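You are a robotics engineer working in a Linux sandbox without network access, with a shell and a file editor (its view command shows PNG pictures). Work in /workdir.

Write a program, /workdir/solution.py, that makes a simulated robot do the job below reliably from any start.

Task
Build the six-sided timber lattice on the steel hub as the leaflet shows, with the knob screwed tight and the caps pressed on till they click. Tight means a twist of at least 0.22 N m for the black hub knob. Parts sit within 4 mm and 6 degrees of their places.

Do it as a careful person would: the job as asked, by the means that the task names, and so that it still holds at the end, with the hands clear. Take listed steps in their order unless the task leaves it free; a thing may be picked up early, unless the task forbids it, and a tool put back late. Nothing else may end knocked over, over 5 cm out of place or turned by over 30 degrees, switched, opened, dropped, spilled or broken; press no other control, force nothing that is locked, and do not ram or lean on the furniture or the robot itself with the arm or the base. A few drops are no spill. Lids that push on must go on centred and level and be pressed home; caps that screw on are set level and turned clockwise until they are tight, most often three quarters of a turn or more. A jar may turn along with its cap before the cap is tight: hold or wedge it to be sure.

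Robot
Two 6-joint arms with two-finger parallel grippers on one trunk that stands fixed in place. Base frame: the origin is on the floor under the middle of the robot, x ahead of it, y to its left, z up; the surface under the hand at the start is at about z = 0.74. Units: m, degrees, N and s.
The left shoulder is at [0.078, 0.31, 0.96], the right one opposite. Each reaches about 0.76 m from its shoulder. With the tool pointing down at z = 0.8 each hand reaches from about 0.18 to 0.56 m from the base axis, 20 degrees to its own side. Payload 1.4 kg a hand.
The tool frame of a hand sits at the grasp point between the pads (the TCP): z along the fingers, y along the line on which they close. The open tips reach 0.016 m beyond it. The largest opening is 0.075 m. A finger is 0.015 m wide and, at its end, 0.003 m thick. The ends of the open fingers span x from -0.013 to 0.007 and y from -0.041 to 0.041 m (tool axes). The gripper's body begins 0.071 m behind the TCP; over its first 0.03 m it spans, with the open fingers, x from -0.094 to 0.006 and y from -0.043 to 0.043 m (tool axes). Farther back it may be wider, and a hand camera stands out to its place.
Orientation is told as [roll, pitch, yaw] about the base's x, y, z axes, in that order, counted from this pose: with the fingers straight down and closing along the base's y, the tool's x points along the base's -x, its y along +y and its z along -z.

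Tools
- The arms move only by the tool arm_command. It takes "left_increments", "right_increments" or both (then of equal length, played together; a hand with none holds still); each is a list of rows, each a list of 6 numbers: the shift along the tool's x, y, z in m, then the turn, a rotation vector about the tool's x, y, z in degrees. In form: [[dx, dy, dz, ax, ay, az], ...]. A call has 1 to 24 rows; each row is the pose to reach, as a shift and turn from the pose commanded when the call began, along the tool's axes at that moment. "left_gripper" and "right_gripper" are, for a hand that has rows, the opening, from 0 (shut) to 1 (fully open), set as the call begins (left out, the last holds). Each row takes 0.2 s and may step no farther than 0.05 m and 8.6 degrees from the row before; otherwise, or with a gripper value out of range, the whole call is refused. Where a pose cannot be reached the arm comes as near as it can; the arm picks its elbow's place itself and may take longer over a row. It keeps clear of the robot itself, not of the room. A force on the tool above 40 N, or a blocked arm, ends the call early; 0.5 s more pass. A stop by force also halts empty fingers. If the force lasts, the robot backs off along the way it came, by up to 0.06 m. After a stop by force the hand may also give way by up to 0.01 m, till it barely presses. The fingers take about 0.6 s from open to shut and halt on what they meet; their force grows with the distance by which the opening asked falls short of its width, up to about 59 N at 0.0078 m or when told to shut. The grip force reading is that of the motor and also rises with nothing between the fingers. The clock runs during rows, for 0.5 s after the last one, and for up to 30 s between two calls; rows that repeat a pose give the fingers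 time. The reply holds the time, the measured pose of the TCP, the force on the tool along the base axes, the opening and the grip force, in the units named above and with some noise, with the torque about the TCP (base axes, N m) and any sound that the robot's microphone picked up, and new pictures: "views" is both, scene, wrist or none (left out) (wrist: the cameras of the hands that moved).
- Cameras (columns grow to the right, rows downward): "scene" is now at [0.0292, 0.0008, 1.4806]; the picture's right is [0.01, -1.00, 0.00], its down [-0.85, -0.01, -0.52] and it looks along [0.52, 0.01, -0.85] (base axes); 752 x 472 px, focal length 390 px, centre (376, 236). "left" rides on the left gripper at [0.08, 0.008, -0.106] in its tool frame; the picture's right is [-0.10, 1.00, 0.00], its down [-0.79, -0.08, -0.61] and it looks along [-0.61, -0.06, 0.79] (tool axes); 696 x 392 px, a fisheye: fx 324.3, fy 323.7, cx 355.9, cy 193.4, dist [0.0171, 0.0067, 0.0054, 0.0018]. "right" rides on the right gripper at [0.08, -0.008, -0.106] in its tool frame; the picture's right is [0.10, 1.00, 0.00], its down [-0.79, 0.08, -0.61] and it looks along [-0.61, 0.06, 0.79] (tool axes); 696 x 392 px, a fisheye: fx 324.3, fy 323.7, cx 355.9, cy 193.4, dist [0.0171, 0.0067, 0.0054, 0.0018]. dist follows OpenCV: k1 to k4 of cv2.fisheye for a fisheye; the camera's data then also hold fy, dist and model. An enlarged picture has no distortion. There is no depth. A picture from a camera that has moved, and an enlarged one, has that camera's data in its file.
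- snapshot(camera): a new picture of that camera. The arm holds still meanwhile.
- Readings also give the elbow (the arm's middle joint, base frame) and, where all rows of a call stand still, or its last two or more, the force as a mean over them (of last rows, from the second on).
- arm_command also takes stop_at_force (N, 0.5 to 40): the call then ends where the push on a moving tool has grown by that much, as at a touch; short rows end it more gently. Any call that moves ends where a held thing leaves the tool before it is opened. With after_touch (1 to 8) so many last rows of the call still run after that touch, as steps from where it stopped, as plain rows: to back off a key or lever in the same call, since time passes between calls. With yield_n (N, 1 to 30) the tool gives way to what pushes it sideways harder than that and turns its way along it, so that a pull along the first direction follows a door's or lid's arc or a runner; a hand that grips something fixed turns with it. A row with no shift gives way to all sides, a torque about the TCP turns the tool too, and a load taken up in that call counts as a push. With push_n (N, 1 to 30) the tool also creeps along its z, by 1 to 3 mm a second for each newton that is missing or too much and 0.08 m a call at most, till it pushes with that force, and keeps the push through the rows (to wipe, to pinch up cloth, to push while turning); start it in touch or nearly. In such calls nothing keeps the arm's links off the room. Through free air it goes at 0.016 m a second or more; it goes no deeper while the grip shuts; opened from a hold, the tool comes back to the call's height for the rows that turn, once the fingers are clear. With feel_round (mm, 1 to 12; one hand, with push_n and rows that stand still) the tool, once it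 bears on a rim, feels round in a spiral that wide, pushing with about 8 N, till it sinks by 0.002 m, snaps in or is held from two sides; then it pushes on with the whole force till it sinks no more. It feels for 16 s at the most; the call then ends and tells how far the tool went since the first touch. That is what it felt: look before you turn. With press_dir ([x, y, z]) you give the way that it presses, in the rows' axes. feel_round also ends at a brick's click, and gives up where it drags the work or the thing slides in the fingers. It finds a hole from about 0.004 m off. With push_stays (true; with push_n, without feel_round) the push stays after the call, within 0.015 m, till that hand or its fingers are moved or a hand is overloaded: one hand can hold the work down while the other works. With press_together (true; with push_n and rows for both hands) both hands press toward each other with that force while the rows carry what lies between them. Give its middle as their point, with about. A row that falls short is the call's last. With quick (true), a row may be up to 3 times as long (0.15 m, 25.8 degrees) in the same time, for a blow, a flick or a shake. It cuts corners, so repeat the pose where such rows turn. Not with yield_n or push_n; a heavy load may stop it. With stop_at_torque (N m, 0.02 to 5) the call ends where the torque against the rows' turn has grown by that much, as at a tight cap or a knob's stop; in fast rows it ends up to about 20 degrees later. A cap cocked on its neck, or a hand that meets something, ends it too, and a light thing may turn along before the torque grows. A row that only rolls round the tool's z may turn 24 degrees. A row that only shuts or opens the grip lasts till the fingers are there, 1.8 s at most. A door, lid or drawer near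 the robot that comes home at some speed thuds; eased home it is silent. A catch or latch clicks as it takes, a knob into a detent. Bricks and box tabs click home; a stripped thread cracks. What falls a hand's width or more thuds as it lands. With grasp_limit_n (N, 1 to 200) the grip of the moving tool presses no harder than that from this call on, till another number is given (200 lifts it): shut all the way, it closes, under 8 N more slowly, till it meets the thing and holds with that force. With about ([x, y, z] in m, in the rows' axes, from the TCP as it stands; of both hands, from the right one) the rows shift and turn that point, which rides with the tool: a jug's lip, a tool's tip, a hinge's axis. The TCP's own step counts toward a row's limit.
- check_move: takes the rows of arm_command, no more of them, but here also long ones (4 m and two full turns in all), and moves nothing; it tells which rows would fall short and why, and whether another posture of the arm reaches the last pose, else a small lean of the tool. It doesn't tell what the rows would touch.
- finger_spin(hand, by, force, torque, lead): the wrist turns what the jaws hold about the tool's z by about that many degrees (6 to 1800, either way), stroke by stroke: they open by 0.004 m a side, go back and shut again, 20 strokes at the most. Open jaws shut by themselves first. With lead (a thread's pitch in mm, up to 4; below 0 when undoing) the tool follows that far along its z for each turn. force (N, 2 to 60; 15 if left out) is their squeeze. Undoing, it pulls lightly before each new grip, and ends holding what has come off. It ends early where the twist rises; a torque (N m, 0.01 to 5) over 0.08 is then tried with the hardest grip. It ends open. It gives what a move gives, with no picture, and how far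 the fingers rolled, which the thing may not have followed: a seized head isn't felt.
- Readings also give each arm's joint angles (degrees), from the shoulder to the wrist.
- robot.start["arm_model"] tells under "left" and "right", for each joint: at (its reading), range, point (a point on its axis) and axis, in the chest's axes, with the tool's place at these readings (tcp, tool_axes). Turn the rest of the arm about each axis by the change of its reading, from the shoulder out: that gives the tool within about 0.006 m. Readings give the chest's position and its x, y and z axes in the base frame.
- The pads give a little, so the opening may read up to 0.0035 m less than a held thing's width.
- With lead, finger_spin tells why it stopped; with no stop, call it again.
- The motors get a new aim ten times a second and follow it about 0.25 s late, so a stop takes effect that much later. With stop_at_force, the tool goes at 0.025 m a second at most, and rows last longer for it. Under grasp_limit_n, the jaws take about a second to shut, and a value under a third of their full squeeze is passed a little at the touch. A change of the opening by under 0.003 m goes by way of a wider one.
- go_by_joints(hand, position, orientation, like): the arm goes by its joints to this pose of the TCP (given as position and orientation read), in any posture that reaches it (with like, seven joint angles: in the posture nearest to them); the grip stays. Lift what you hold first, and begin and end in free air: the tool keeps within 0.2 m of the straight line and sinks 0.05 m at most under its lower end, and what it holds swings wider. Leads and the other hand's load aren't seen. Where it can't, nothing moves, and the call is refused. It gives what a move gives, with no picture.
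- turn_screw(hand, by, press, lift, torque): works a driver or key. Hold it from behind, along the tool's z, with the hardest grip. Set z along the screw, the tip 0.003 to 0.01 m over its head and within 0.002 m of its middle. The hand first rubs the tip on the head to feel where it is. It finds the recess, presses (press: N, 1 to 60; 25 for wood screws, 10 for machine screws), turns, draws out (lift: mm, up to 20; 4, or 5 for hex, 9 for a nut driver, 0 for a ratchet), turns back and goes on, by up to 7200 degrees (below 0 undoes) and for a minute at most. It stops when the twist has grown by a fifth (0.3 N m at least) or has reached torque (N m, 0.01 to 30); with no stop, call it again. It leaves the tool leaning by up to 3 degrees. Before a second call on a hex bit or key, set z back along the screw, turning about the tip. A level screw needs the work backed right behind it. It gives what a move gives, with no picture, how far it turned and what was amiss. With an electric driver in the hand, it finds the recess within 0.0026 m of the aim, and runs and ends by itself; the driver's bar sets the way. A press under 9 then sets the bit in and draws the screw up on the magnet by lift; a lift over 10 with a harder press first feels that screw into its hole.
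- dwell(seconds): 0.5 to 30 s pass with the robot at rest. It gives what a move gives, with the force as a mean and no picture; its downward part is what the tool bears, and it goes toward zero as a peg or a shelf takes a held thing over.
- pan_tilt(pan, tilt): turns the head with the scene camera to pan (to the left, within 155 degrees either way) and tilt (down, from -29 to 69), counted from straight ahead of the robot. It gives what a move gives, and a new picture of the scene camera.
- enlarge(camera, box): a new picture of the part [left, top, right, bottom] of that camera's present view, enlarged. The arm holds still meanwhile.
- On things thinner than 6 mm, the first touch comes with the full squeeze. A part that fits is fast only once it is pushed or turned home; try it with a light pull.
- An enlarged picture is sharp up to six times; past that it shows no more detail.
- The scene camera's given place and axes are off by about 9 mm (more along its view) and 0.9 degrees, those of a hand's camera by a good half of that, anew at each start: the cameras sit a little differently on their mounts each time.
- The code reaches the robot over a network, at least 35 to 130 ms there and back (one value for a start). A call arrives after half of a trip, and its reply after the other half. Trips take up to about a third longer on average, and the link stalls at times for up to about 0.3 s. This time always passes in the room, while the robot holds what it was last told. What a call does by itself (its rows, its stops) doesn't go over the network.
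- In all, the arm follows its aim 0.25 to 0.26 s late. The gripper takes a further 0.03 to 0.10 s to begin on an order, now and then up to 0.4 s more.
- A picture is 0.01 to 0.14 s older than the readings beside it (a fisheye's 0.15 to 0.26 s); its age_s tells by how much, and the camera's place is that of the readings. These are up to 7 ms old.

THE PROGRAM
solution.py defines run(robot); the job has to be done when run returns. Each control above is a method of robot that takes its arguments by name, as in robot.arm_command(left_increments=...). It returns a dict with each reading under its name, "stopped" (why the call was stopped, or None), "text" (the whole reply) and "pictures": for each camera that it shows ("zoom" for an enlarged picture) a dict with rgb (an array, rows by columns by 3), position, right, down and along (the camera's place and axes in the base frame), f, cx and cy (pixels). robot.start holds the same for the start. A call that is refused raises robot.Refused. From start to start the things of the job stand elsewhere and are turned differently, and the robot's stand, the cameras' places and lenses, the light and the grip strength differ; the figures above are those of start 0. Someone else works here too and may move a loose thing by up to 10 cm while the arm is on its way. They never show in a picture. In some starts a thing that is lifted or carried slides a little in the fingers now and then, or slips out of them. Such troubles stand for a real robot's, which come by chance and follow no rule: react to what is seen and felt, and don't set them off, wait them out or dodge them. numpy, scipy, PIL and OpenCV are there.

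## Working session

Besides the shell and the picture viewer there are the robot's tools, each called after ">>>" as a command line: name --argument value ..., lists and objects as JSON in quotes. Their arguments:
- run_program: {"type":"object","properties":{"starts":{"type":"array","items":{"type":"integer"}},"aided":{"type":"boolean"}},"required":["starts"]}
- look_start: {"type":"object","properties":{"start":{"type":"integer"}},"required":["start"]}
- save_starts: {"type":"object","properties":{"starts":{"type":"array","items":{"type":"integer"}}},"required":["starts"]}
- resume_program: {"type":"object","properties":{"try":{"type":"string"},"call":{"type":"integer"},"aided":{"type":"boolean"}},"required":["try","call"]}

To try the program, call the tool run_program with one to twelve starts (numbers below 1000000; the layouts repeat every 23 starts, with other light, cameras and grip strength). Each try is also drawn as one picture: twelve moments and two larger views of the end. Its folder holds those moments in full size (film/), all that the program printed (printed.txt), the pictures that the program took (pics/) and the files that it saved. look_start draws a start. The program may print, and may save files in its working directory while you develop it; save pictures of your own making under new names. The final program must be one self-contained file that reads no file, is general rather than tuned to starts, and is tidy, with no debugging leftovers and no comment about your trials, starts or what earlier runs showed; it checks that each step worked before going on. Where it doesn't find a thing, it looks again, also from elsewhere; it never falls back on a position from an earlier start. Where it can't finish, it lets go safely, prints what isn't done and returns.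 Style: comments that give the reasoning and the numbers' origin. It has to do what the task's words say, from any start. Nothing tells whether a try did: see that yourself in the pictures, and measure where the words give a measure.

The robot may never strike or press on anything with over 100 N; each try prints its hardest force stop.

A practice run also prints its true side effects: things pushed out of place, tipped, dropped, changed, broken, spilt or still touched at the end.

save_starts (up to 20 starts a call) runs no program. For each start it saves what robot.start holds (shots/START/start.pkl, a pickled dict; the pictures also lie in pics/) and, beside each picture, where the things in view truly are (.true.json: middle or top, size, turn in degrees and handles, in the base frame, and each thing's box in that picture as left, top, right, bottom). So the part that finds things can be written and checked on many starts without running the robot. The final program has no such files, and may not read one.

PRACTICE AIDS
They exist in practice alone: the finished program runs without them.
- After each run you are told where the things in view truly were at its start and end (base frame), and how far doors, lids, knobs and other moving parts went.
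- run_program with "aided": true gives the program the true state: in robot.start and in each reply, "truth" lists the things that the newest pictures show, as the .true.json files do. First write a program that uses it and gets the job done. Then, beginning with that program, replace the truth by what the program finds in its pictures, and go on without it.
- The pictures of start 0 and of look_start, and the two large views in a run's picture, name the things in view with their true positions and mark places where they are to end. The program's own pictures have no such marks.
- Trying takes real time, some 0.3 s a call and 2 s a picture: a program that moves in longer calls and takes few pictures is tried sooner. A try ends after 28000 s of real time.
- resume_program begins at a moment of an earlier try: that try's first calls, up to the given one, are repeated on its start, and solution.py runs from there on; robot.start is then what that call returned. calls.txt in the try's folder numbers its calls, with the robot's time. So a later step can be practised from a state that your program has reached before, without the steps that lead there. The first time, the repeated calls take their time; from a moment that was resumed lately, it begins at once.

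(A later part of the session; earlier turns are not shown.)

```bash
cd /workdir; cat src/b20_job.py
```

```text
# ----------------------------------------------------------------------------
# Handling a part
# ----------------------------------------------------------------------------

# How far above its place a part comes to rest by itself.
PROUD = {SPOKE: 0.0, LATH: 0.0, KNOB: 7.5 * MM, CAP: 2 * MM}
PITCH = 1.25 * MM   # of the stud, an M8
HOLD_DOWN = 30      # N; under it the hub takes about 0.5 N m before it slips on the bench
TIGHT = 0.45        # N m: the task's 0.22, and as much again for the friction that leaning on the knob adds
IDLE_TWIST = 0.05   # N m that the wrist reads while it turns freely


class Fitter(Workshop):
    """Takes parts, sets them down, and mounts them."""

    def other(self, arm):
        return self.arms[1 - self.arms.index(arm)]

    def approach(self, move):
        """Look at the part from above, once more from just over its grasp, and go down round it."""
        arm, part = move.arm, move.part
        self.park(self.other(arm))
        opening = move.width + 2 * PLAY if move.width else 0
        view = self.viewpoint(arm, part.pose @ move.grasp, 0.07, [part])
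        for first in (True, False):
            good = self.see(arm, arm.travel(view, self.room(), opening, wait=3, views="wrist"))
            # From so near, a fit may fail on a part that is in its place; then its colour has to fill that place.
            if part not in good and (first or self.sight.lacks(part, 0.8)):
                if part is not self.hub and not (part.seat and self.tight):
                    self.lose(part)
                    self.pick_out(self.sight)
                raise Setback(f"a {part.kind.name} isn't where it was")
            view = shift(z=0.03) @ part.pose @ move.grasp
        tool = part.pose @ move.grasp
        if not self.possible(arm, tool, opening, [part]):
            raise Setback(f"there is no room beside a {part.kind.name}")
        arm.go(view, tool)
        if arm.settle(tool, 1.5 * MM, 2) > 4 * MM:
            raise Setback(f"the fingers don't get down beside a {part.kind.name}")

    def possible(self, arm, tool, opening, ignore):
        """Whether the arm reaches this pose, and the hand has room there to within what the pictures tell."""
        return arm.reach(tool[None])[1][0] > -2 * DEG and self.room().hand_gaps(arm, tool[None], opening, ignore)[0] > -2 * MM

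    def clasp(self, move):
        """Shut the fingers on the part."""
        arm, part = move.arm, move.part
        arm.grip(0)
        if not -6 * MM < arm.opening - move.width < 4 * MM:
            if part not in self.lattice():
                self.lose(part)
            raise Setback(f"the fingers have missed a {part.kind.name}")
        part.hand_over(arm)
        arm.held = part

    def take(self, move):
        arm, part = move.arm, move.part
        self.approach(move)
        # From the lattice, a part has to come clear of the pins.
        lift = 0.03 + 0.012 * (part.pose[2, 3] > TABLE + 0.02)
        self.clasp(move)
        # The pads centre the part and square it; along them, it stays where it was.
        local = inverse(move.grasp)
        axes = np.kron(np.eye(2), abs(local[:3, :3].T))
        part.loosen(axes @ spread(np.array([0.5, 2, 0.5]), np.array([2, 1, 2])))
        part.assume(local, axes @ spread(np.array([5, 0.5, 5]), np.array([1, 5, 2])))
        arm.load = part.kind.mass
        arm.go(shift(z=lift) @ arm.pose, wait=0)

    def tool_for(self, arm, place):
        return place @ inverse(arm.held.local)

    def let_go(self, arm, parent):
        arm.load = 0.0
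        arm.relax()
        part, arm.held = arm.held, None
        part.hand_over(parent)
        arm.grip(arm.opening + 2 * PLAY + 2 * MM)
        return part

    def put(self, move):
        """Set the held part down on the bench."""
        arm, part, place = move.arm, move.part, move.place @ move.turn
        self.see(arm, arm.travel(arm.raised(place @ move.grasp, 0.04), self.room(), wait=3, views="wrist"))
        # If it has swung in the fingers, it lands as nearly level as the hand can bring it.
        for share in np.linspace(0, 1, 5):
            tool = between(self.tool_for(arm, place), place @ move.grasp, share)
            tool = shift(z=TABLE - apply(tool @ part.local, np.vstack(part.kind.shape.corners))[:, 2].min()) @ tool
            if self.possible(arm, tool, arm.opening + 2 * PLAY, [part]):
                break
        arm.go(shift(z=0.015) @ tool, shift(z=-1.5 * MM) @ tool, step=8 * MM, free=False)
        self.let_go(arm, None)
        part.lay_flat(sliding(3, 3))
        arm.go(shift(z=0.03) @ arm.pose, wait=0)
        if part.kind in ROLLED:   # only a look tells which way it has fallen
            self.lose(part)

    def carry(self, move):
        self.take(move)
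        self.put(move)

    def push(self, arm, way):
        """Push along the bench, and come clear of what was pushed."""
        arm.go(shift(*way) @ arm.pose, step=8 * MM, free=False)
        back = shift(*(-0.01 * unit(way))) @ arm.pose
        arm.go(back, arm.raised(back, 0.04), wait=0)

    def rake(self, move):
        way = (move.place[:3, 3] - move.part.pose[:3, 3]) * (1, 1, 0)
        self.approach(move)
        self.lose(move.part)
        self.push(move.arm, way)

    def sweep(self, move):
        """Take a lath by one end, draw a far part nearer with the other, and put the lath back."""
        arm, (part, blade, way, outcome) = move.arm, move.push
        before = part.pose[:2, 3]
        self.take(move)
        self.see(arm, arm.travel(arm.raised(blade @ move.grasp, 0.06), self.room(), wait=3, views="wrist"))
        tool = self.tool_for(arm, shift(*(part.pose[:2, 3] - before)) @ blade)
        if not self.possible(arm, tool, arm.opening, [move.part]):
            raise Setback(f"the lath doesn't get behind the {part.kind.name}")
        arm.travel(arm.raised(tool, 0.03), self.room(), wait=0)
        # The stretched arm is soft enough to be sent a little into the bench, so the end is surely down.
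        arm.go(shift(z=-3 * MM) @ tool, step=6 * MM, free=False)
        part.put(outcome, None, sliding(10, 10))
        self.push(arm, way)
        self.put(move)
        self.lose(part)

    def drag(self, move):
        """Slide the whole lattice along the bench, with no turn that could loosen the knob."""
        arm, way = move.arm, (move.place[:3, 3] - move.part.pose[:3, 3]) * (1, 1, 0)
        self.approach(move)
        arm.grip(0)
        before = arm.pose
        arm.go(shift(*way) @ before, step=5 * MM, free=False)
        arm.relax()
        self.hub.put(shift(*(arm.pose - before)[:2, 3]) @ self.hub.pose, None, sliding(3, 4))
        arm.grip(move.width + 2 * PLAY)
        self.see(arm, arm.go(arm.raised(arm.pose, 0.07), wait=3, views="wrist"))

    def bearers(self, seat):
        """The parts whose pins a seat is on."""
        if seat.kind in (SPOKE, KNOB):
            return [self.hub]
        spokes = [other.part for other in self.seats if other.kind is SPOKE]
        return [spokes[(seat.number + k) % 6] for k in range(1 + (seat.kind is LATH))]

    def seat_pose(self, move):
        """Where the part has to go. Laths and caps follow the pins as these truly stand."""
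        seat = move.seat
        place = self.hub.pose @ seat.local
        if seat.kind in (LATH, CAP):
            pins = np.array([apply(spoke.pose, (SPOKE_PIN, 0, PIN_TOP)) for spoke in self.bearers(seat)])
            x, y, _ = pins[-1] - pins[0]
            place = flat(*pins.mean(0)[:2], np.arctan2(y, x) if seat.kind is LATH else heading(place), place[2, 3])
        if seat.kind is SPOKE:   # as the knob comes tight, its flange swings the spokes by 1 to 2 degrees
            place = place @ shift(SPOKE_HOLE) @ spin(-0.9 * DEG) @ shift(-SPOKE_HOLE)
        return place @ move.turn

    def holes(self, move):
        """Where the part's holes are, counted from where they belong."""
        holes = HOLES[move.part.kind]
        return apply(inverse(self.seat_pose(move)) @ move.part.pose, holes) - holes

    def sits(self, move, slack=0.0):
        """Whether the part is on its pins, as far down as it goes by itself."""
        off = self.holes(move)
        return norm(off[:, :2]).max() < 3.5 * MM and off[:, 2].max() < PROUD[move.part.kind] + move.seat.tolerance + slack

    def line_up(self, move):
        """Bring the held part to 3 mm above where it starts onto its pins; tell the tool's pose on the seat."""
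        arm, part, seat = move.arm, move.part, move.seat
        above = shift(z=seat.travel + 3 * MM)
        view = self.viewpoint(arm, self.tool_for(arm, self.seat_pose(move)), 0.07, self.bearers(seat))
        good = self.see(arm, arm.travel(view, self.room(), wait=3, views="wrist"))
        if part not in good:
            raise Setback(f"the {part.kind.name} isn't seen in the fingers")
        if not any(other in good for other in self.lattice()):
            raise Setback("the lattice isn't where it was")
        tool = self.tool_for(arm, self.seat_pose(move))
        if not self.possible(arm, tool, arm.opening, [part]):
            raise Setback(f"the {part.kind.name} can't be mounted as it lies in the fingers")
        arm.travel(shift(z=0.015) @ above @ tool, self.room(), wait=0)
        self.see(arm, arm.go(above @ tool, wait=3, views="wrist"))
        tool = self.tool_for(arm, self.seat_pose(move))
        arm.settle(above @ tool, 0.8 * MM, 3)
        arm.settle(above @ tool, 1.8 * MM, 4)
        if norm(self.holes(move)[:, :2]).max() > 2.5 * MM:
            raise Setback(f"the {part.kind.name} can't be brought over its place")
        return tool

    def clicked(self, move):
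        return move.part.kind is CAP and self.clicks > move.clicks

    def slide_on(self, move):
        """Lower the held part down its pins as far as it goes, and press a cap on till it clicks."""
        arm, kind, rest = move.arm, move.part.kind, PROUD[move.part.kind]
        for again in (False, True, True):
            tool = shift(z=rest) @ self.line_up(move)
            arm.go(tool, step=4 * MM, wait=0, free=False)
            for force, stir in ((4, 0), (5, 6 * MM), (10, 6 * MM))[again:]:
                arm.press(tool, force, stir)
                if self.holes(move)[:, 2].max() < rest + 2 * MM:
                    break
            # The part may have given way in the fingers instead; only a picture tells.
            self.see(arm, arm.relax(views="wrist"))
            down = self.sits(move)
            # A cap takes 4 to 10 N; from 25 N it slides in the fingers.
            for force in (7, 11, 15, 19) if down and kind is CAP else ():
                if not self.clicked(move):
                    arm.press(self.tool_for(arm, self.seat_pose(move)), force)
            arm.relax()   # a cap may pop off again as the arm eases
            if self.clicked(move) or down and kind is not CAP:
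                return
            arm.go(shift(z=move.seat.travel + 0.01) @ tool, wait=0)
        raise Setback(f"a {kind.name} doesn't go onto its pin")

    def release(self, move):
        """Let the part go on its seat, and look whether it sits there."""
        arm, seat, tool = move.arm, move.seat, move.arm.pose
        part = self.let_go(arm, self.hub)
        self.hub.loosen(sliding(1, 1), level=True)
        for spoke in self.lattice() if seat.kind is not SPOKE else ():
            if spoke.kind is SPOKE:
                spoke.loosen(sliding(0, 0.5), about=SPOKE_HOLE * X)
        place = inverse(self.hub.pose) @ self.seat_pose(move)
        if seat.kind is KNOB:
            place = flat(0, 0, heading(part.local), part.local[2, 3])
        part.put(place, self.hub, spread(np.array([1.5, 1.5, 4]), 2))
        seat.part, part.seat = part, seat
        arm.go(shift(z=0.03) @ arm.pose, wait=0)
        for height in (0.07, 0.11):
            good = self.see(arm, arm.travel(self.viewpoint(arm, tool, height, [part]), self.room(), wait=3, views="wrist"))
            # A cap that has clicked is home, whatever the picture makes of its height.
            if part in good and (self.clicked(move) or seat.kind is not CAP and self.sits(move, 1 * MM)):
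                if seat.kind is not KNOB:
                    part.assume(place, spread(np.array([10, 10, 0.3]), np.array([0.3, 0.3, 10])))
                return
        popped = seat.kind is CAP and not self.clicked(move)
        if part in good or seat.kind is KNOB or popped or self.sight.lacks(part):
            self.lose(part)
            part.known = part in good
            raise Setback(f"a {part.kind.name} doesn't sit on its pin")

    def mount(self, move):
        self.take(move)
        move.clicks = self.clicks
        self.slide_on(move)
        if move.part.kind is KNOB:   # a first stroke makes the thread take
            move.part.seat = move.seat
            self.turn_knob(move)
        self.release(move)

    def stroke(self, move, yaw, height):
        """How far the hand can turn the knob clockwise from that place on the stud."""
        angles = np.arange(41) * 5 * DEG
        tools = self.hub.pose @ flat(0, 0, yaw - angles, height) @ move.grasp
        free = (move.arm.reach(tools)[1] > 8 * DEG) & (self.room().hand_gaps(move.arm, tools, 60 * MM, [move.part]) > 0)
        return angles[max(np.argmin(np.r_[free, False]) - 1, 0)]

    def turn_knob(self, move):
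        """One stroke, leaning on the knob so that the hub can't turn along; tell whether it is tight."""
        arm, place = move.arm, inverse(self.hub.pose) @ move.part.pose
        yaw, height = heading(place), place[2, 3]
        stroke = self.stroke(move, yaw, height)

        def tool(angle):
            return self.hub.pose @ flat(0, 0, yaw - angle, height) @ move.grasp

        def turn_through(angles, push):
            arm.play(arm.leading([arm.reading_for(tool(angle)) for angle in angles], push))

        # Pictures tell the height to 1 mm; well above the spokes, the knob spins freely.
        if height - PITCH * stroke / (2 * np.pi) > SPOKE_HEIGHT + 1.3 * MM:
            arm.press(tool(0), HOLD_DOWN / 3)
            turn_through(np.linspace(0, stroke, 2 + int(stroke / (7 * DEG)))[1:], HOLD_DOWN / 3)
            return False
        arm.press(tool(0), HOLD_DOWN)
        angle, twists = 0.0, np.zeros(1)
        while angle < stroke:
            step = (2 if twists[-2:].max() > 0.1 or len(twists) < 3 else 8) * DEG
            turn_through([angle + step / 2, angle + step], HOLD_DOWN)
            angle += step
            twists = np.append(twists, arm.torque[2] - IDLE_TWIST)
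            # A reading is off by 0.04 N m, so one alone needs a wider margin than two. A twist that
            # stays high for 18 degrees without getting there is all that the hub's hold allows.
            if twists[-1] > TIGHT + 0.08 or twists[-2:].mean() > TIGHT or np.sum(twists > 0.3) > 8:
                return True
            if np.sum(twists > 0.15) > 20:
                raise Setback("the hub turns along before the knob is tight")
        return False

    def regrip_knob(self, move):
        """Let the knob go, turn back, and take it where the longest stroke begins."""
        arm = move.arm
        knob = self.let_go(arm, self.hub)
        height = knob.local[2, 3]
        yaw = max(heading(knob.local) + np.arange(6) * 60 * DEG, key=lambda yaw: self.stroke(move, yaw, height))
        start = self.hub.pose @ flat(0, 0, yaw, height)
        # Of the two ways round, only the one that the wrist's joint goes is open.
        about = -arm.linkage.signs[5] * (arm.reach((start @ move.grasp)[None])[0][0, 5] - arm.joints[5])
        back = about + wrap(yaw - heading(knob.local) - about)
        angles = np.linspace(back, 0, 2 + int(abs(back) / (7.5 * DEG)))
        knob.put(flat(0, 0, yaw, height), self.hub, spread(np.array([0.3, 0.3, 1.5]), np.array([1, 1, 3])))
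        self.hub.loosen(sliding(0.5, 1), level=True)
        self.see(arm, arm.follow([arm.reading_for(start @ spin(-angle) @ move.grasp) for angle in angles], wait=3, views="wrist"))
        arm.settle(self.hub.pose @ flat(0, 0, heading(knob.local), knob.local[2, 3]) @ move.grasp, 1.5 * MM, 2)
        self.clasp(move)

    def knob_move(self, knob):
        """The hand and the grasp that give the longest strokes."""
        moves = [Move("screw", 0, arm, knob, GRASPS[KNOB], 0, turned, seat=knob.seat) for arm in self.arms for turned in range(6)]
        return max(moves, key=lambda move: self.stroke(move, heading(knob.local), knob.local[2, 3]))

    def screw(self, move):
        """Turn the knob till it is tight. The thread is six turns long, and a stroke up to half a turn."""
        self.approach(move)
        self.clasp(move)
        for _ in range(40):
            if self.turn_knob(move):
                self.tight = True
                self.let_go(move.arm, self.hub).loosen(sliding(0, 4))
                self.hub.loosen(sliding(1, 4), level=True)
                for part in self.lattice()[1:-1]:
                    part.loosen(sliding(0, 1), about=SPOKE_HOLE * X)
                self.see(move.arm, move.arm.go(move.arm.raised(move.arm.pose, 0.07), wait=3, views="wrist"))
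                return
            self.regrip_knob(move)
        raise Setback("the knob doesn't get tight")
```

```bash
cd /workdir; cat src/b30_job.py
```

```text
# ----------------------------------------------------------------------------
# The job
# ----------------------------------------------------------------------------

class Job(Fitter):
    """Goes through the leaflet's steps. Each move is planned from what is known then, so after
    a setback it is enough to empty the hands and look round."""

    def __init__(self, robot):
        super().__init__(robot)
        self.site, self.founded = None, False   # where the hub belongs, and whether it has been there
        self.move = None                        # the move under way
        self.surveyed = None                    # the leaflet's step for which all was last checked

    def due(self):
        """The leaflet's step that is to be done, or None after the last."""
        return min((seat.step for seat in self.seats if not seat.part or seat.kind is KNOB and not self.tight), default=None)

    def planner(self):
        if self.site is None:
            planner = Planner(self.arms, self.bench, self.parts, self.seats)
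            self.site = planner.choose_site() if planner.bare else self.hub.pose
            self.founded = norm(self.site[:2, 3] - self.hub.pose[:2, 3]) < 1e-6
        # A hub that has slid by a little stays there; one that has been pushed away has to go back.
        back = (self.site - self.hub.pose)[:2, 3]
        site = shift(*back * (norm(back) > 0.015)) @ self.hub.pose if self.founded else self.site
        return Planner(self.arms, self.bench, self.parts, self.seats, site)

    def look_round(self):
        puzzles = self.survey()
        for arm in self.arms:
            if not arm.calibrated:
                self.calibrate(arm)
                self.park(arm)
        self.search(puzzles)
        if not self.hub.known:
            raise Setback("the hub isn't found")
        if len(self.lattice()) == 1 and self.site is not None and norm(self.hub.pose[:2, 3] - self.site[:2, 3]) > 0.02:
            self.site = None
        self.surveyed = self.due()

    def step(self, fetch):
        """Make the next move; without fetch, parts that are out of reach wait till they are due."""
        knob = next(seat.part for seat in self.seats if seat.kind is KNOB)
        self.move = move = self.knob_move(knob) if knob and not self.tight else self.planner().next_move(fetch)
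        if move is None or move.action == "drag":   # then the lattice stays wherever it is afterwards
            self.site = None
        if move is None:
            raise Setback(f"no part for step {self.due()} can be taken")
        known = len(self.known())
        getattr(self, move.action)(move)
        self.founded |= move.part is self.hub
        if len(self.known()) < known or move.action == "drag":
            self.surveyed = None
        self.move = None

    def recover(self):
        """After a move that failed, get the hand empty and away from the parts."""
        move = self.move
        arm, part = move.arm, move.part
        part.snags.append((arm, move.grasp))
        move.setbacks += 1
        arm.relax(opening=0 if arm.held else None)
        if arm.held and arm.opening < 3 * MM:
            arm.held, arm.load = None, 0.0
            self.lose(part)
        if not arm.held:
            arm.grip(max(arm.opening + PLAY, move.width + 2 * PLAY))
            arm.go(arm.raised(arm.pose, 0.04), wait=0)
        elif part.seat or move.seat and self.clicked(move):
            self.release(move)
        else:
            away = self.planner().put_away(move) if move.setbacks < 3 else None
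            if away:
                arm.go(arm.raised(arm.pose, np.clip(TABLE + PIN_TOP + 0.01 - part.pose[2, 3], 0.01, 0.045)), wait=0)
                self.put(away)
            else:
                self.set_down(arm)
        self.move = None

    def set_down(self, arm):
        """Lower what the hand holds onto whatever lies below, and let it go."""
        lowest = apply(arm.held.pose, arm.held.kind.shape.points)[:, 2].min()
        with contextlib.suppress(Setback):
            arm.go(shift(z=TABLE - lowest) @ arm.pose, step=4 * MM, stop_at_force=8)
        self.lose(self.let_go(arm, None))
        arm.go(arm.raised(arm.pose, 0.04), wait=0)

    def build(self):
        """Go on till the lattice is whole, or till eight setbacks or 30 moves have brought no progress."""
        progress = setbacks = moves = 0
        while setbacks < 8 and moves < 30:
            try:
                if self.move:
                    self.recover()
                if self.surveyed is None or self.surveyed != self.due():
                    self.look_round()
                if not self.due():
                    return
                moves += 1
                self.step(fetch=moves <= 15)
            except Setback as setback:
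                print(f"Setback: {setback}.")
                self.surveyed = None
                setbacks += 1
            if len(self.lattice()) + self.tight > progress:
                progress, setbacks, moves = len(self.lattice()) + self.tight, 0, 0

    def leave(self):
        """Empty the hands and take them away, whatever has happened."""
        for _ in range(4):
            with contextlib.suppress(Setback):
                if self.move:
                    self.recover()
                for arm in self.arms:
                    self.park(arm)
                return

    def faults(self):
        """What isn't as the task asks."""
        faults = [] if self.tight else ["the knob isn't tight"]
        for seat in self.seats:
            if not seat.part:
                faults.append(f"a {seat.kind.name} of step {seat.step} isn't mounted")
            elif norm(seat.part.local[:3, 3] - seat.local[:3, 3]) > 4 * MM:
                faults.append(f"a {seat.kind.name} seems to be over 4 mm off its place")
        if self.clicks < sum(part.kind is CAP for part in self.lattice()):
            faults.append("a cap was heard to pop off")
        return faults


def run(robot):
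    job = Job(robot)
    try:
        job.build()
    finally:
        job.leave()
    print("Not done: " + "; ".join(job.faults()) + "." if job.faults() else "The lattice is built.")
```

```bash
cd /workdir; for r in runs/03[3-6]_*; do echo "$r $(grep -h '^calls' $r/printed.txt | sed 's/.*skews//')"; done; ls runs/036_start119 | head -20; ls runs/036_start119 | wc -l
```

```text
runs/033_start46  [1.6 1.3 1.6 1.0 1.2 1.6] []
runs/033_start47  [1.5 1.4 0.8 0.8 0.7 1.1] []
runs/033_start48  [1.0 1.4 1.1 1.3 1.2 0.9] []
runs/033_start49  [0.8 0.7 0.2 0.5 0.9 1.0] []
runs/033_start50  [1.0 0.7 0.9 1.1 0.5 0.9] []
runs/033_start51  [1.5 1.3 1.4 1.7 1.4 1.4] []
runs/033_start52  [1.0 1.0 1.0 1.4 1.8 1.1] []
runs/033_start53  [1.6 1.1 0.8 0.3 0.2 0.8] []
runs/033_start54  [0.8 1.0 1.1 1.2 1.0 1.1] []
runs/033_start55  [1.4 0.8 0.7 1.1 1.8 1.5] []
runs/033_start56  [1.4 1.7 1.4 2.0 1.7 1.9] []
runs/033_start57  [1.8 1.6 1.1 1.1 1.6 1.3] []
runs/034_start69  [1.1 1.6 1.3 0.9 0.9 1.4] []
runs/034_start70  [1.5 0.8 1.0 1.4 1.7 1.3] []
runs/034_start71  [1.5 0.8 0.5 0.8 1.0 1.0] []
runs/034_start72  [1.8 1.4 1.0 1.3 1.8 1.9] []
runs/034_start73  [1.0 1.4 1.5 1.3 1.0 1.0] []
runs/034_start74  [1.6 1.1 1.1 0.9 0.9 1.2] []
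runs/034_start75  [1.0 0.9 1.3 1.7 1.8 1.1] []
runs/034_start76  [1.9 1.6 1.2 0.8 0.6 1.5] []
runs/034_start77  [1.2 1.1 1.7 1.6 1.5 1.5] []
runs/034_start78  [1.8 1.6 1.5 1.5 1.2 1.1] []
runs/034_start79  [1.8 1.5 1.9 1.7 1.6 1.2] []
runs/034_start80  [1.5 1.3 1.3 1.0 1.0 1.2] []
runs/035_start100  [0.5 0.7 1.2 1.2 0.9 0.7] []
runs/035_start101  [1.2 0.5 0.2 0.7 1.6 1.6] []
runs/035_start102  [1.3 1.1 1.0 1.8 1.5 1.4] []
runs/035_start103  [1.8 1.7 1.5 1.2 1.5 1.1] []
runs/035_start92  [] ["the knob isn't tight", "a spoke of step 2 isn't mounted", "a spoke of step 2 isn't mounted"]
runs/035_start93  [1.5 1.0 1.7 1.8 1.5 0.9] []
runs/035_start94  [1.3 1.7 1.2 1.1 1.0 1.3] []
runs/035_start95  [0.6 1.2 1.0 0.4 0.6 0.6] []
runs/035_start96  [1.7 1.5 1.0 0.9 1.0 1.4] []
runs/035_start97  [1.1 1.0 1.2 1.0 1.2 1.7] []
runs/035_start98  [1.6 1.5 1.6 1.3 1.2 1.1] []
runs/035_start99  [1.6 0.9 0.7 1.3 1.7 1.6] []
runs/036_start116  [0.9 1.3 1.0 1.4 1.4 1.7] []
runs/036_start117  [1.0 1.5 1.4 0.9 1.3 0.8] []
runs/036_start118  [1.7 0.5 0.2 0.6 0.7 1.0] []
runs/036_start119  [1.9 1.8 1.6 1.4 1.0 1.5] ['a cap seems to be over 4 mm off its place']
runs/036_start120  [1.1 1.3 1.0 0.8 0.8 0.9] []
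runs/036_start121  [0.5 0.3 0.8 1.0 1.1 0.6] []
runs/036_start122  [0.7 1.2 1.3 1.4 1.2 1.0] []
runs/036_start123  [1.0 1.2 1.5 1.3 1.0 1.2] []
runs/036_start124  [1.7 1.4 1.5 1.4 1.8 1.8] []
runs/036_start125  [0.8 1.3 1.5 1.8 1.5 1.5] []
runs/036_start126  [1.1 0.9 0.9 1.0 1.4 1.2] []
runs/036_start92  [1.6 1.1 0.9 1.4 1.9 1.8] []
calls.txt
film
film.png
log.txt
pics
printed.txt
s0042.jpg
s0043.jpg
s0050i.jpg
s0052.jpg
s0053.jpg
s0059.jpg
s0065.jpg
s0066.jpg
s0071.jpg
s0078.jpg
s0079.jpg
s0083.jpg
s0088.jpg
s0089.jpg
195
```

```bash
cd /workdir; cat src/a20_shapes.py
```

```text
# ----------------------------------------------------------------------------
# Shapes: the edges that a camera can see, and the solids that hide them
# ----------------------------------------------------------------------------

class Shape:
    """Sample points along a thing's edges, each with its tangent and its two faces."""

    SPACING = 2 * MM

    def __init__(self):
        self.samples = []    # rows: point, tangent, normal, normal, weight, toned
        self.rods = []       # upright cylinders, whose outline depends on the view
        self.solids = []     # convex bodies, as planes
        self.corners = []    # the same, as corners
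        self.toned = True    # whether what is added now has the thing's main colour

    def line(self, a, b, one, other, weight=1.0, count=None):
        a, b = np.array(a, float), np.array(b, float)
        count = count or max(1, round(norm(b - a) / self.SPACING))
        for part in (np.arange(count) + 0.75) / (count + 0.5):
            self.samples.append(np.r_[a + part * (b - a), unit(b - a), one, other, weight, self.toned])

    def ring(self, x, y, radius, z, one, other, weight=1.0, count=20, arc=(0, 2 * np.pi)):
        """A level circle; the faces' normals are given as (outward, upward)."""
        for angle in arc[0] + (np.arange(count) + 0.5) / count * (arc[1] - arc[0]):
            out = np.array([np.cos(angle), np.sin(angle), 0])
            self.samples.append(np.r_[np.array([x, y, z]) + radius * out, np.cross(UP, out),
                                      unit(one[0] * out + one[1] * UP),
                                      unit(other[0] * out + other[1] * UP), weight, self.toned])

    def hull(self, corners):
        self.corners.append(np.array(corners, float))
        self.solids.append(np.unique(ConvexHull(corners).equations.round(7), axis=0) * [1, 1, 1, -1])

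    def prism(self, outline, bottom, top):
        self.hull([(x, y, z) for x, y in outline for z in (bottom, top)])

    def block(self, x0, x1, half, bottom, top):
        self.prism(itertools.product((x0, x1), (-half, half)), bottom, top)

    def rod(self, x, y, radius, bottom, top, weight=1.0, count=6):
        angles = np.arange(12) * np.pi / 6
        self.prism(np.c_[x + radius * np.cos(angles), y + radius * np.sin(angles)], bottom, top)
        for part in (np.arange(count) + 0.75) / (count + 0.5):
            self.rods.append([x, y, bottom + part * (top - bottom), radius, weight, self.toned])

    def pin(self, x, y, bottom, top, chamfer, weight=1.0, count=6):
        """A rod with a chamfered end."""
        self.rod(x, y, PIN_RADIUS, bottom, top - chamfer, weight, count)
        self.ring(x, y, PIN_RADIUS, top - chamfer, (1, 0), (1, 1), weight, 16)
        self.ring(x, y, PIN_RADIUS - chamfer, top, (1, 1), (0, 1), weight / 2, 10)

    def done(self):
        self.samples = np.array(self.samples).reshape(-1, 14)
        self.rods = np.array(self.rods).reshape(-1, 6)
        self.fine = np.r_[self.samples[:, 13], np.tile(self.rods[:, 5], 2)] == 0
        corners = np.vstack(self.corners)
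        self.points = np.vstack([corners[::1 + len(corners) // 60], self.samples[::6, :3]])
        self.middle = (corners.min(0) + corners.max(0)) / 2
        self.radius = norm(corners - self.middle).max()
        return self

    def edges(self, eye):
        """Points, tangents, outward directions (zero unless the point is on the rim of the
        main colour), weights and whether they face the eye, all in the thing's own frame."""
        point, tangent, one, other, weight, toned = np.split(self.samples, [3, 6, 9, 12, 13], axis=1)
        sight = unit(eye - point)
        a, b = (one * sight).sum(1), (other * sight).sum(1)
        # Beside a face that is seen edge-on there are two edges in one place.
        facing = np.maximum(a, b) > 0.12
        outward = (one + other) * toned * (np.minimum(a, b) < 0)[:, None]
        toward = eye[:2] - self.rods[:, :2]
        distance = np.maximum(norm(toward), 1e-6)
        half = np.arccos(np.clip(self.rods[:, 3] / distance, 0, 1))
        angle = np.tile(np.arctan2(toward[:, 1], toward[:, 0]), 2) + np.r_[half, -half]
        side = np.c_[np.cos(angle), np.sin(angle), 0 * angle]
        rods = np.tile(self.rods, (2, 1))
        return (np.vstack([point, rods[:, :3] + side * rods[:, 3:4]]),
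                np.vstack([tangent, 0 * side + UP]), np.vstack([outward, side * rods[:, 5:]]),
                np.r_[weight[:, 0], rods[:, 4]], np.r_[facing, np.tile(distance > 0.02, 2)])

    def gap(self, points):
        """About how far these points (own frame) are outside the thing; never more than they are."""
        return np.min([(points @ planes[:, :3].T - planes[:, 3]).max(1) for planes in self.solids], axis=0)

    def hides(self, eye, points, grow):
        """Which of these points (own frame) lie behind the thing, grown by that much."""
        hidden = np.zeros(len(points), bool)
        near = np.flatnonzero(norm(np.cross(unit(points - eye), self.middle - eye)) < self.radius + grow)
        sight = eye - points[near]
        # The first 4 mm don't count: they lie in the point's own countersink or seat.
        first = 4 * MM / norm(sight)
        for planes in self.solids if len(near) else ():
            rate = sight @ planes[:, :3].T
            room = planes[:, 3] + grow - points[near] @ planes[:, :3].T
            limit = room / np.where(np.abs(rate) < 1e-12, 1e-12, rate)
            enter = np.where(rate <= -1e-12, limit, -np.inf).max(1)
            leave = np.where(rate > -1e-12, limit, np.inf).min(1)
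            hidden[near] |= np.minimum(leave, 1) > np.maximum(enter, first)
        return hidden


class Tipped:
    """A shape, told in the frame that is level when the thing lies on another side."""

    def __init__(self, shape, place):
        self.shape, self.place, self.back = shape, place, inverse(place)
        self.fine, self.radius = shape.fine, shape.radius
        self.corners = [apply(place, corners) for corners in shape.corners]
        self.points, self.middle = apply(place, shape.points), apply(place, shape.middle)

    def edges(self, eye):
        point, tangent, outward, weight, facing = self.shape.edges(apply(self.back, eye))
        return apply(self.place, point), tangent @ self.back[:3, :3], outward @ self.back[:3, :3], weight, facing

    def gap(self, points):
        return self.shape.gap(apply(self.back, points))

    def hides(self, eye, points, grow):
        return self.shape.hides(apply(self.back, eye), apply(self.back, points), grow)


# ----------------------------------------------------------------------------
# The parts. Sizes are measured from enlarged pictures of them; a part's frame
# lies in the middle of its underside, with x along it.
# ----------------------------------------------------------------------------

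TABLE = 0.74
PIN_RADIUS = 4 * MM                                   # pegs, stud and pins alike
HUB_RADIUS, PEG_CIRCLE, PEG_TOP, STUD_TOP = 50 * MM, 37 * MM, 23.4 * MM, 40.3 * MM
SPOKE_HEIGHT, SPOKE_HOLE, SPOKE_PIN, PIN_TOP = 27.5 * MM, -56 * MM, 52 * MM, 59.2 * MM
LATH_HEIGHT, LATH_HOLE, LATH_END, LATH_SIDE = 10.6 * MM, 72.5 * MM, 86.4 * MM, 12 * MM
CAP_HEIGHT, CAP_SEAT = 14.8 * MM, 51 * MM             # the latter: a cap's rim over the bench
KNOB_HEIGHT = 24 * MM
SPOKE_CIRCLE = PEG_CIRCLE - SPOKE_HOLE                # the mounted spokes' middles
PIN_CIRCLE = SPOKE_CIRCLE + SPOKE_PIN
LATTICE_RADIUS = 165 * MM


def hub_shape():
    shape, disc, wedge = Shape(), 7.3 * MM, 16.2 * MM
    shape.rod(0, 0, HUB_RADIUS, 0, disc, count=2)
    shape.ring(0, 0, 49.8 * MM, disc, (1, 0), (0, 1), 1, 120)
    shape.toned = False
    shape.rod(0, 0, 9 * MM, disc, PEG_TOP, 0.7)
    shape.ring(0, 0, 9 * MM, PEG_TOP, (1, 0), (0, 1), 1, 28)
    shape.pin(0, 0, PEG_TOP, STUD_TOP, 1 * MM)
    outline = MM * np.array([(26.7, -1.9, 0), (47.05, -13.65, 0), (47.05, 13.65, 0), (26.7, 1.9, 0)])
    for angle in np.arange(6) * 60 * DEG:
        shape.pin(*apply(spin(angle), PEG_CIRCLE * X)[:2], 12 * MM, PEG_TOP, 1.25 * MM, 0.7, 4)
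        corners = apply(spin(angle + 30 * DEG), outline)
        shape.prism(corners[:, :2], disc, wedge)
        for a, b in zip(corners, np.roll(corners, -1, 0)):
            shape.line(a + wedge * UP, b + wedge * UP, UP, unit(np.cross(b - a, UP)))
    return shape.done()


def spoke_shape():
    """A bar, stepped at the hole's end to lie on the hub's disc, with a pin at the other."""
    shape, end, side, top = Shape(), 71 * MM, 11 * MM, SPOKE_HEIGHT
    step, under = -41 * MM, 8.1 * MM
    shape.block(-end, end, side, under, top)
    shape.block(step, end, side, 0, under)
    for way, bottom in ((-1, under), (1, 0)):
        y = way * side
        shape.line((-end, y, top), (end, y, top), UP, way * Y, 1, 50)
        shape.line((step, y, 0), (end, y, 0), -UP, way * Y, 0.5, 35)
        shape.line((-end, y, under), (step, y, under), -UP, way * Y, 0.5, 10)
        shape.line((step, y, 0), (step, y, under), -X, way * Y, 0.5, 3)
        x = way * end
        shape.line((x, -side, top), (x, side, top), UP, way * X)
        shape.line((x, -side, bottom), (x, side, bottom), -UP, way * X, 0.5)
        for across in (-1, 1):
            shape.line((x, across * side, bottom), (x, across * side, top), way * X, across * Y)
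    shape.toned = False
    shape.ring(SPOKE_HOLE, 0, 4.45 * MM, top - 0.5 * MM, (-1, 0.9), (0, 1), 1.2, 24)
    shape.pin(SPOKE_PIN, 0, top, PIN_TOP, 1.6 * MM, 1, 12)
    return shape.done()


def lath_shape():
    """A slat with round corners and a countersunk hole at each end."""
    shape, end, side, corner = Shape(), LATH_END, LATH_SIDE, 5 * MM
    shape.block(corner / 3 - end, end - corner / 3, side, 0, LATH_HEIGHT)
    for z, up, weight in ((LATH_HEIGHT, 1, 1), (0, -1, 0.5)):
        for way in (-1, 1):
            shape.line((corner - end, way * side, z), (end - corner, way * side, z), up * UP, way * Y, weight, 55)
            shape.line((way * end, corner - side, z), (way * end, side - corner, z), up * UP, way * X, weight)
        for quarter, (x, y) in enumerate(((1, 1), (-1, 1), (-1, -1), (1, -1))):
            shape.ring(x * (end - corner), y * (side - corner), corner, z, (1, 0), (0, up), weight, 4,
                       (quarter * np.pi / 2, (quarter + 1) * np.pi / 2))
    shape.toned = False
    for x in (-LATH_HOLE, LATH_HOLE):
        shape.ring(x, 0, 5.8 * MM, LATH_HEIGHT, (0, 1), (0, 1), 0.6, 24)
        shape.ring(x, 0, 4.5 * MM, LATH_HEIGHT - 1.4 * MM, (-1, 0.9), (-1, 0.9), 1, 24)
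    return shape.done()


def cap_shape():
    shape, radius, shoulder = Shape(), 9.5 * MM, 11.4 * MM
    shape.rod(0, 0, radius, 0, shoulder)
    shape.rod(0, 0, 8 * MM, shoulder, CAP_HEIGHT, count=0)
    shape.ring(0, 0, radius, 0, (1, 0), (0, -1), 0.8, 36)
    shape.ring(0, 0, radius, shoulder, (1, 0), (1, 0.45), 0.5, 36)
    shape.ring(0, 0, 8 * MM, CAP_HEIGHT, (1, 0.45), (0, 1), 1, 36)
    shape.toned = False
    shape.ring(0, 0, 4.5 * MM, 0, (0, -1), (0, -1), 1, 24)
    return shape.done()


def knob_shape():
    """A flange, a neck, and a grip with six lobes, one of them along x."""
    shape, radius, flange, under, shoulder = Shape(), 29 * MM, 5 * MM, 14 * MM, 22 * MM
    shape.rod(0, 0, radius, 0, flange, count=1)
    shape.ring(0, 0, radius, 0, (1, 0), (0, -1), 1, 80)
    shape.ring(0, 0, radius, flange, (1, 0), (0, 1), 0.3, 80)
    angles = np.arange(66) * 2 * np.pi / 66
    lobes = apply(spin(angles), [X])[:, 0] * (20.4 + 1.45 * np.cos(6 * angles))[:, None] * MM
    shape.prism(lobes[::11, :2] * 0.99, under, KNOB_HEIGHT - MM)
    shape.toned = False
    for a, b in zip(lobes, np.roll(lobes, -1, 0)):
        out = unit(np.cross(b - a, UP))
        shape.line(a + under * UP, b + under * UP, out, -UP, 0.3)
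        shape.line(a + shoulder * UP, b + shoulder * UP, out, unit(out + UP), 0.7)
    return shape.done()


class Kind:
    """What all parts of one kind share."""

    def __init__(self, name, count, mass, shape, period, core, hem, yaws=(0,)):
        self.name, self.count, self.mass, self.shape = name, count, mass, shape
        self.ways = [spin(yaw * DEG) for yaw in yaws]   # what its colour leaves open
        self.turns = spin(np.arange(0, 359.9 * DEG, period or 15 * DEG))
        self.period = period     # the turn after which it looks the same; 0 if it is round
        self.core = core * MM    # points well inside it
        self.hem = hem * MM      # points round it that it doesn't cover, seen from up to 45 degrees
        # The ways in which it may lie after a fall count as kinds of their own.
        self.upright, self.lies, self.tipping = self, [self], np.eye(4)

    def resting(self, rotation):
        """The pose in which it touches a level plane, turned like that, with its middle over the origin."""
        x, y, _ = rotation @ self.core.mean(0)
        return pose(rotation, (-x, -y, -(np.vstack(self.shape.corners) @ rotation[2]).min()))

    def tipped(self, vector, period, yaws):
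        place = self.resting(turn(vector * DEG))
        kind = Kind(self.name, 0, self.mass, Tipped(self.shape, place), period, apply(place, self.core) / MM, self.hem / MM, yaws)
        kind.upright, kind.tipping = self, place
        self.lies.append(kind)
        return kind


def box_points(xs, ys, zs):
    return np.transpose(grid(xs, ys, zs)).astype(float)


def circle_points(radius, z, count=12):
    angles = np.arange(count) * 2 * np.pi / count
    return np.c_[radius * np.cos(angles), radius * np.sin(angles), np.full(count, z)]


HUB = Kind("hub", 1, 0.65, hub_shape(), 60 * DEG,
           np.vstack([circle_points(46, 6, 24), circle_points(25, 10)]), circle_points(60, 5, 24),
           yaws=range(0, 60, 12))
SPOKE = Kind("spoke", 6, 0.06, spoke_shape(), 360 * DEG,
             box_points(np.linspace(-67, 67, 9), (-7, 7), (9, 23)),
             np.vstack([box_points((-60, -20, 20, 60), (-27, 27), (14,)), box_points((-87, 87), (-6, 0, 6), (14,))]),
             yaws=(0, 180))
KNOB = Kind("knob", 1, 0.04, knob_shape(), 60 * DEG,
            np.vstack([circle_points(25, 3, 18), circle_points(12, 12, 6)]), circle_points(40, 8, 18),
            yaws=range(0, 60, 12))
LATH = Kind("lath", 6, 0.025, lath_shape(), 180 * DEG,
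            box_points((-82, -58, -40, -20, 0, 20, 40, 58, 82), (-8, 0, 8), (7,)),
            np.vstack([box_points((-70, -25, 25, 70), (-21, 21), (5,)), box_points((-96, 96), (-6, 0, 6), (5,))]))
CAP = Kind("cap", 6, 0.003, cap_shape(), 0,
           np.vstack([circle_points(5, 4, 6), circle_points(5, 11, 6)]), circle_points(18, 7))
KINDS = HUB, SPOKE, KNOB, LATH, CAP
CAP_ON_SIDE, CAP_ON_TOP = CAP.tipped(90 * Y, 360 * DEG, range(0, 360, 30)), CAP.tipped(180 * Y, 0, (0,))
SPOKES_ON_SIDE = [SPOKE.tipped(angle * X, 360 * DEG, (0, 180)) for angle in (-90, 90)]
HOLES = {SPOKE: [SPOKE_HOLE * X], KNOB: [0 * X], LATH: [LATH_HOLE * X, -LATH_HOLE * X], CAP: [0 * X]}
```

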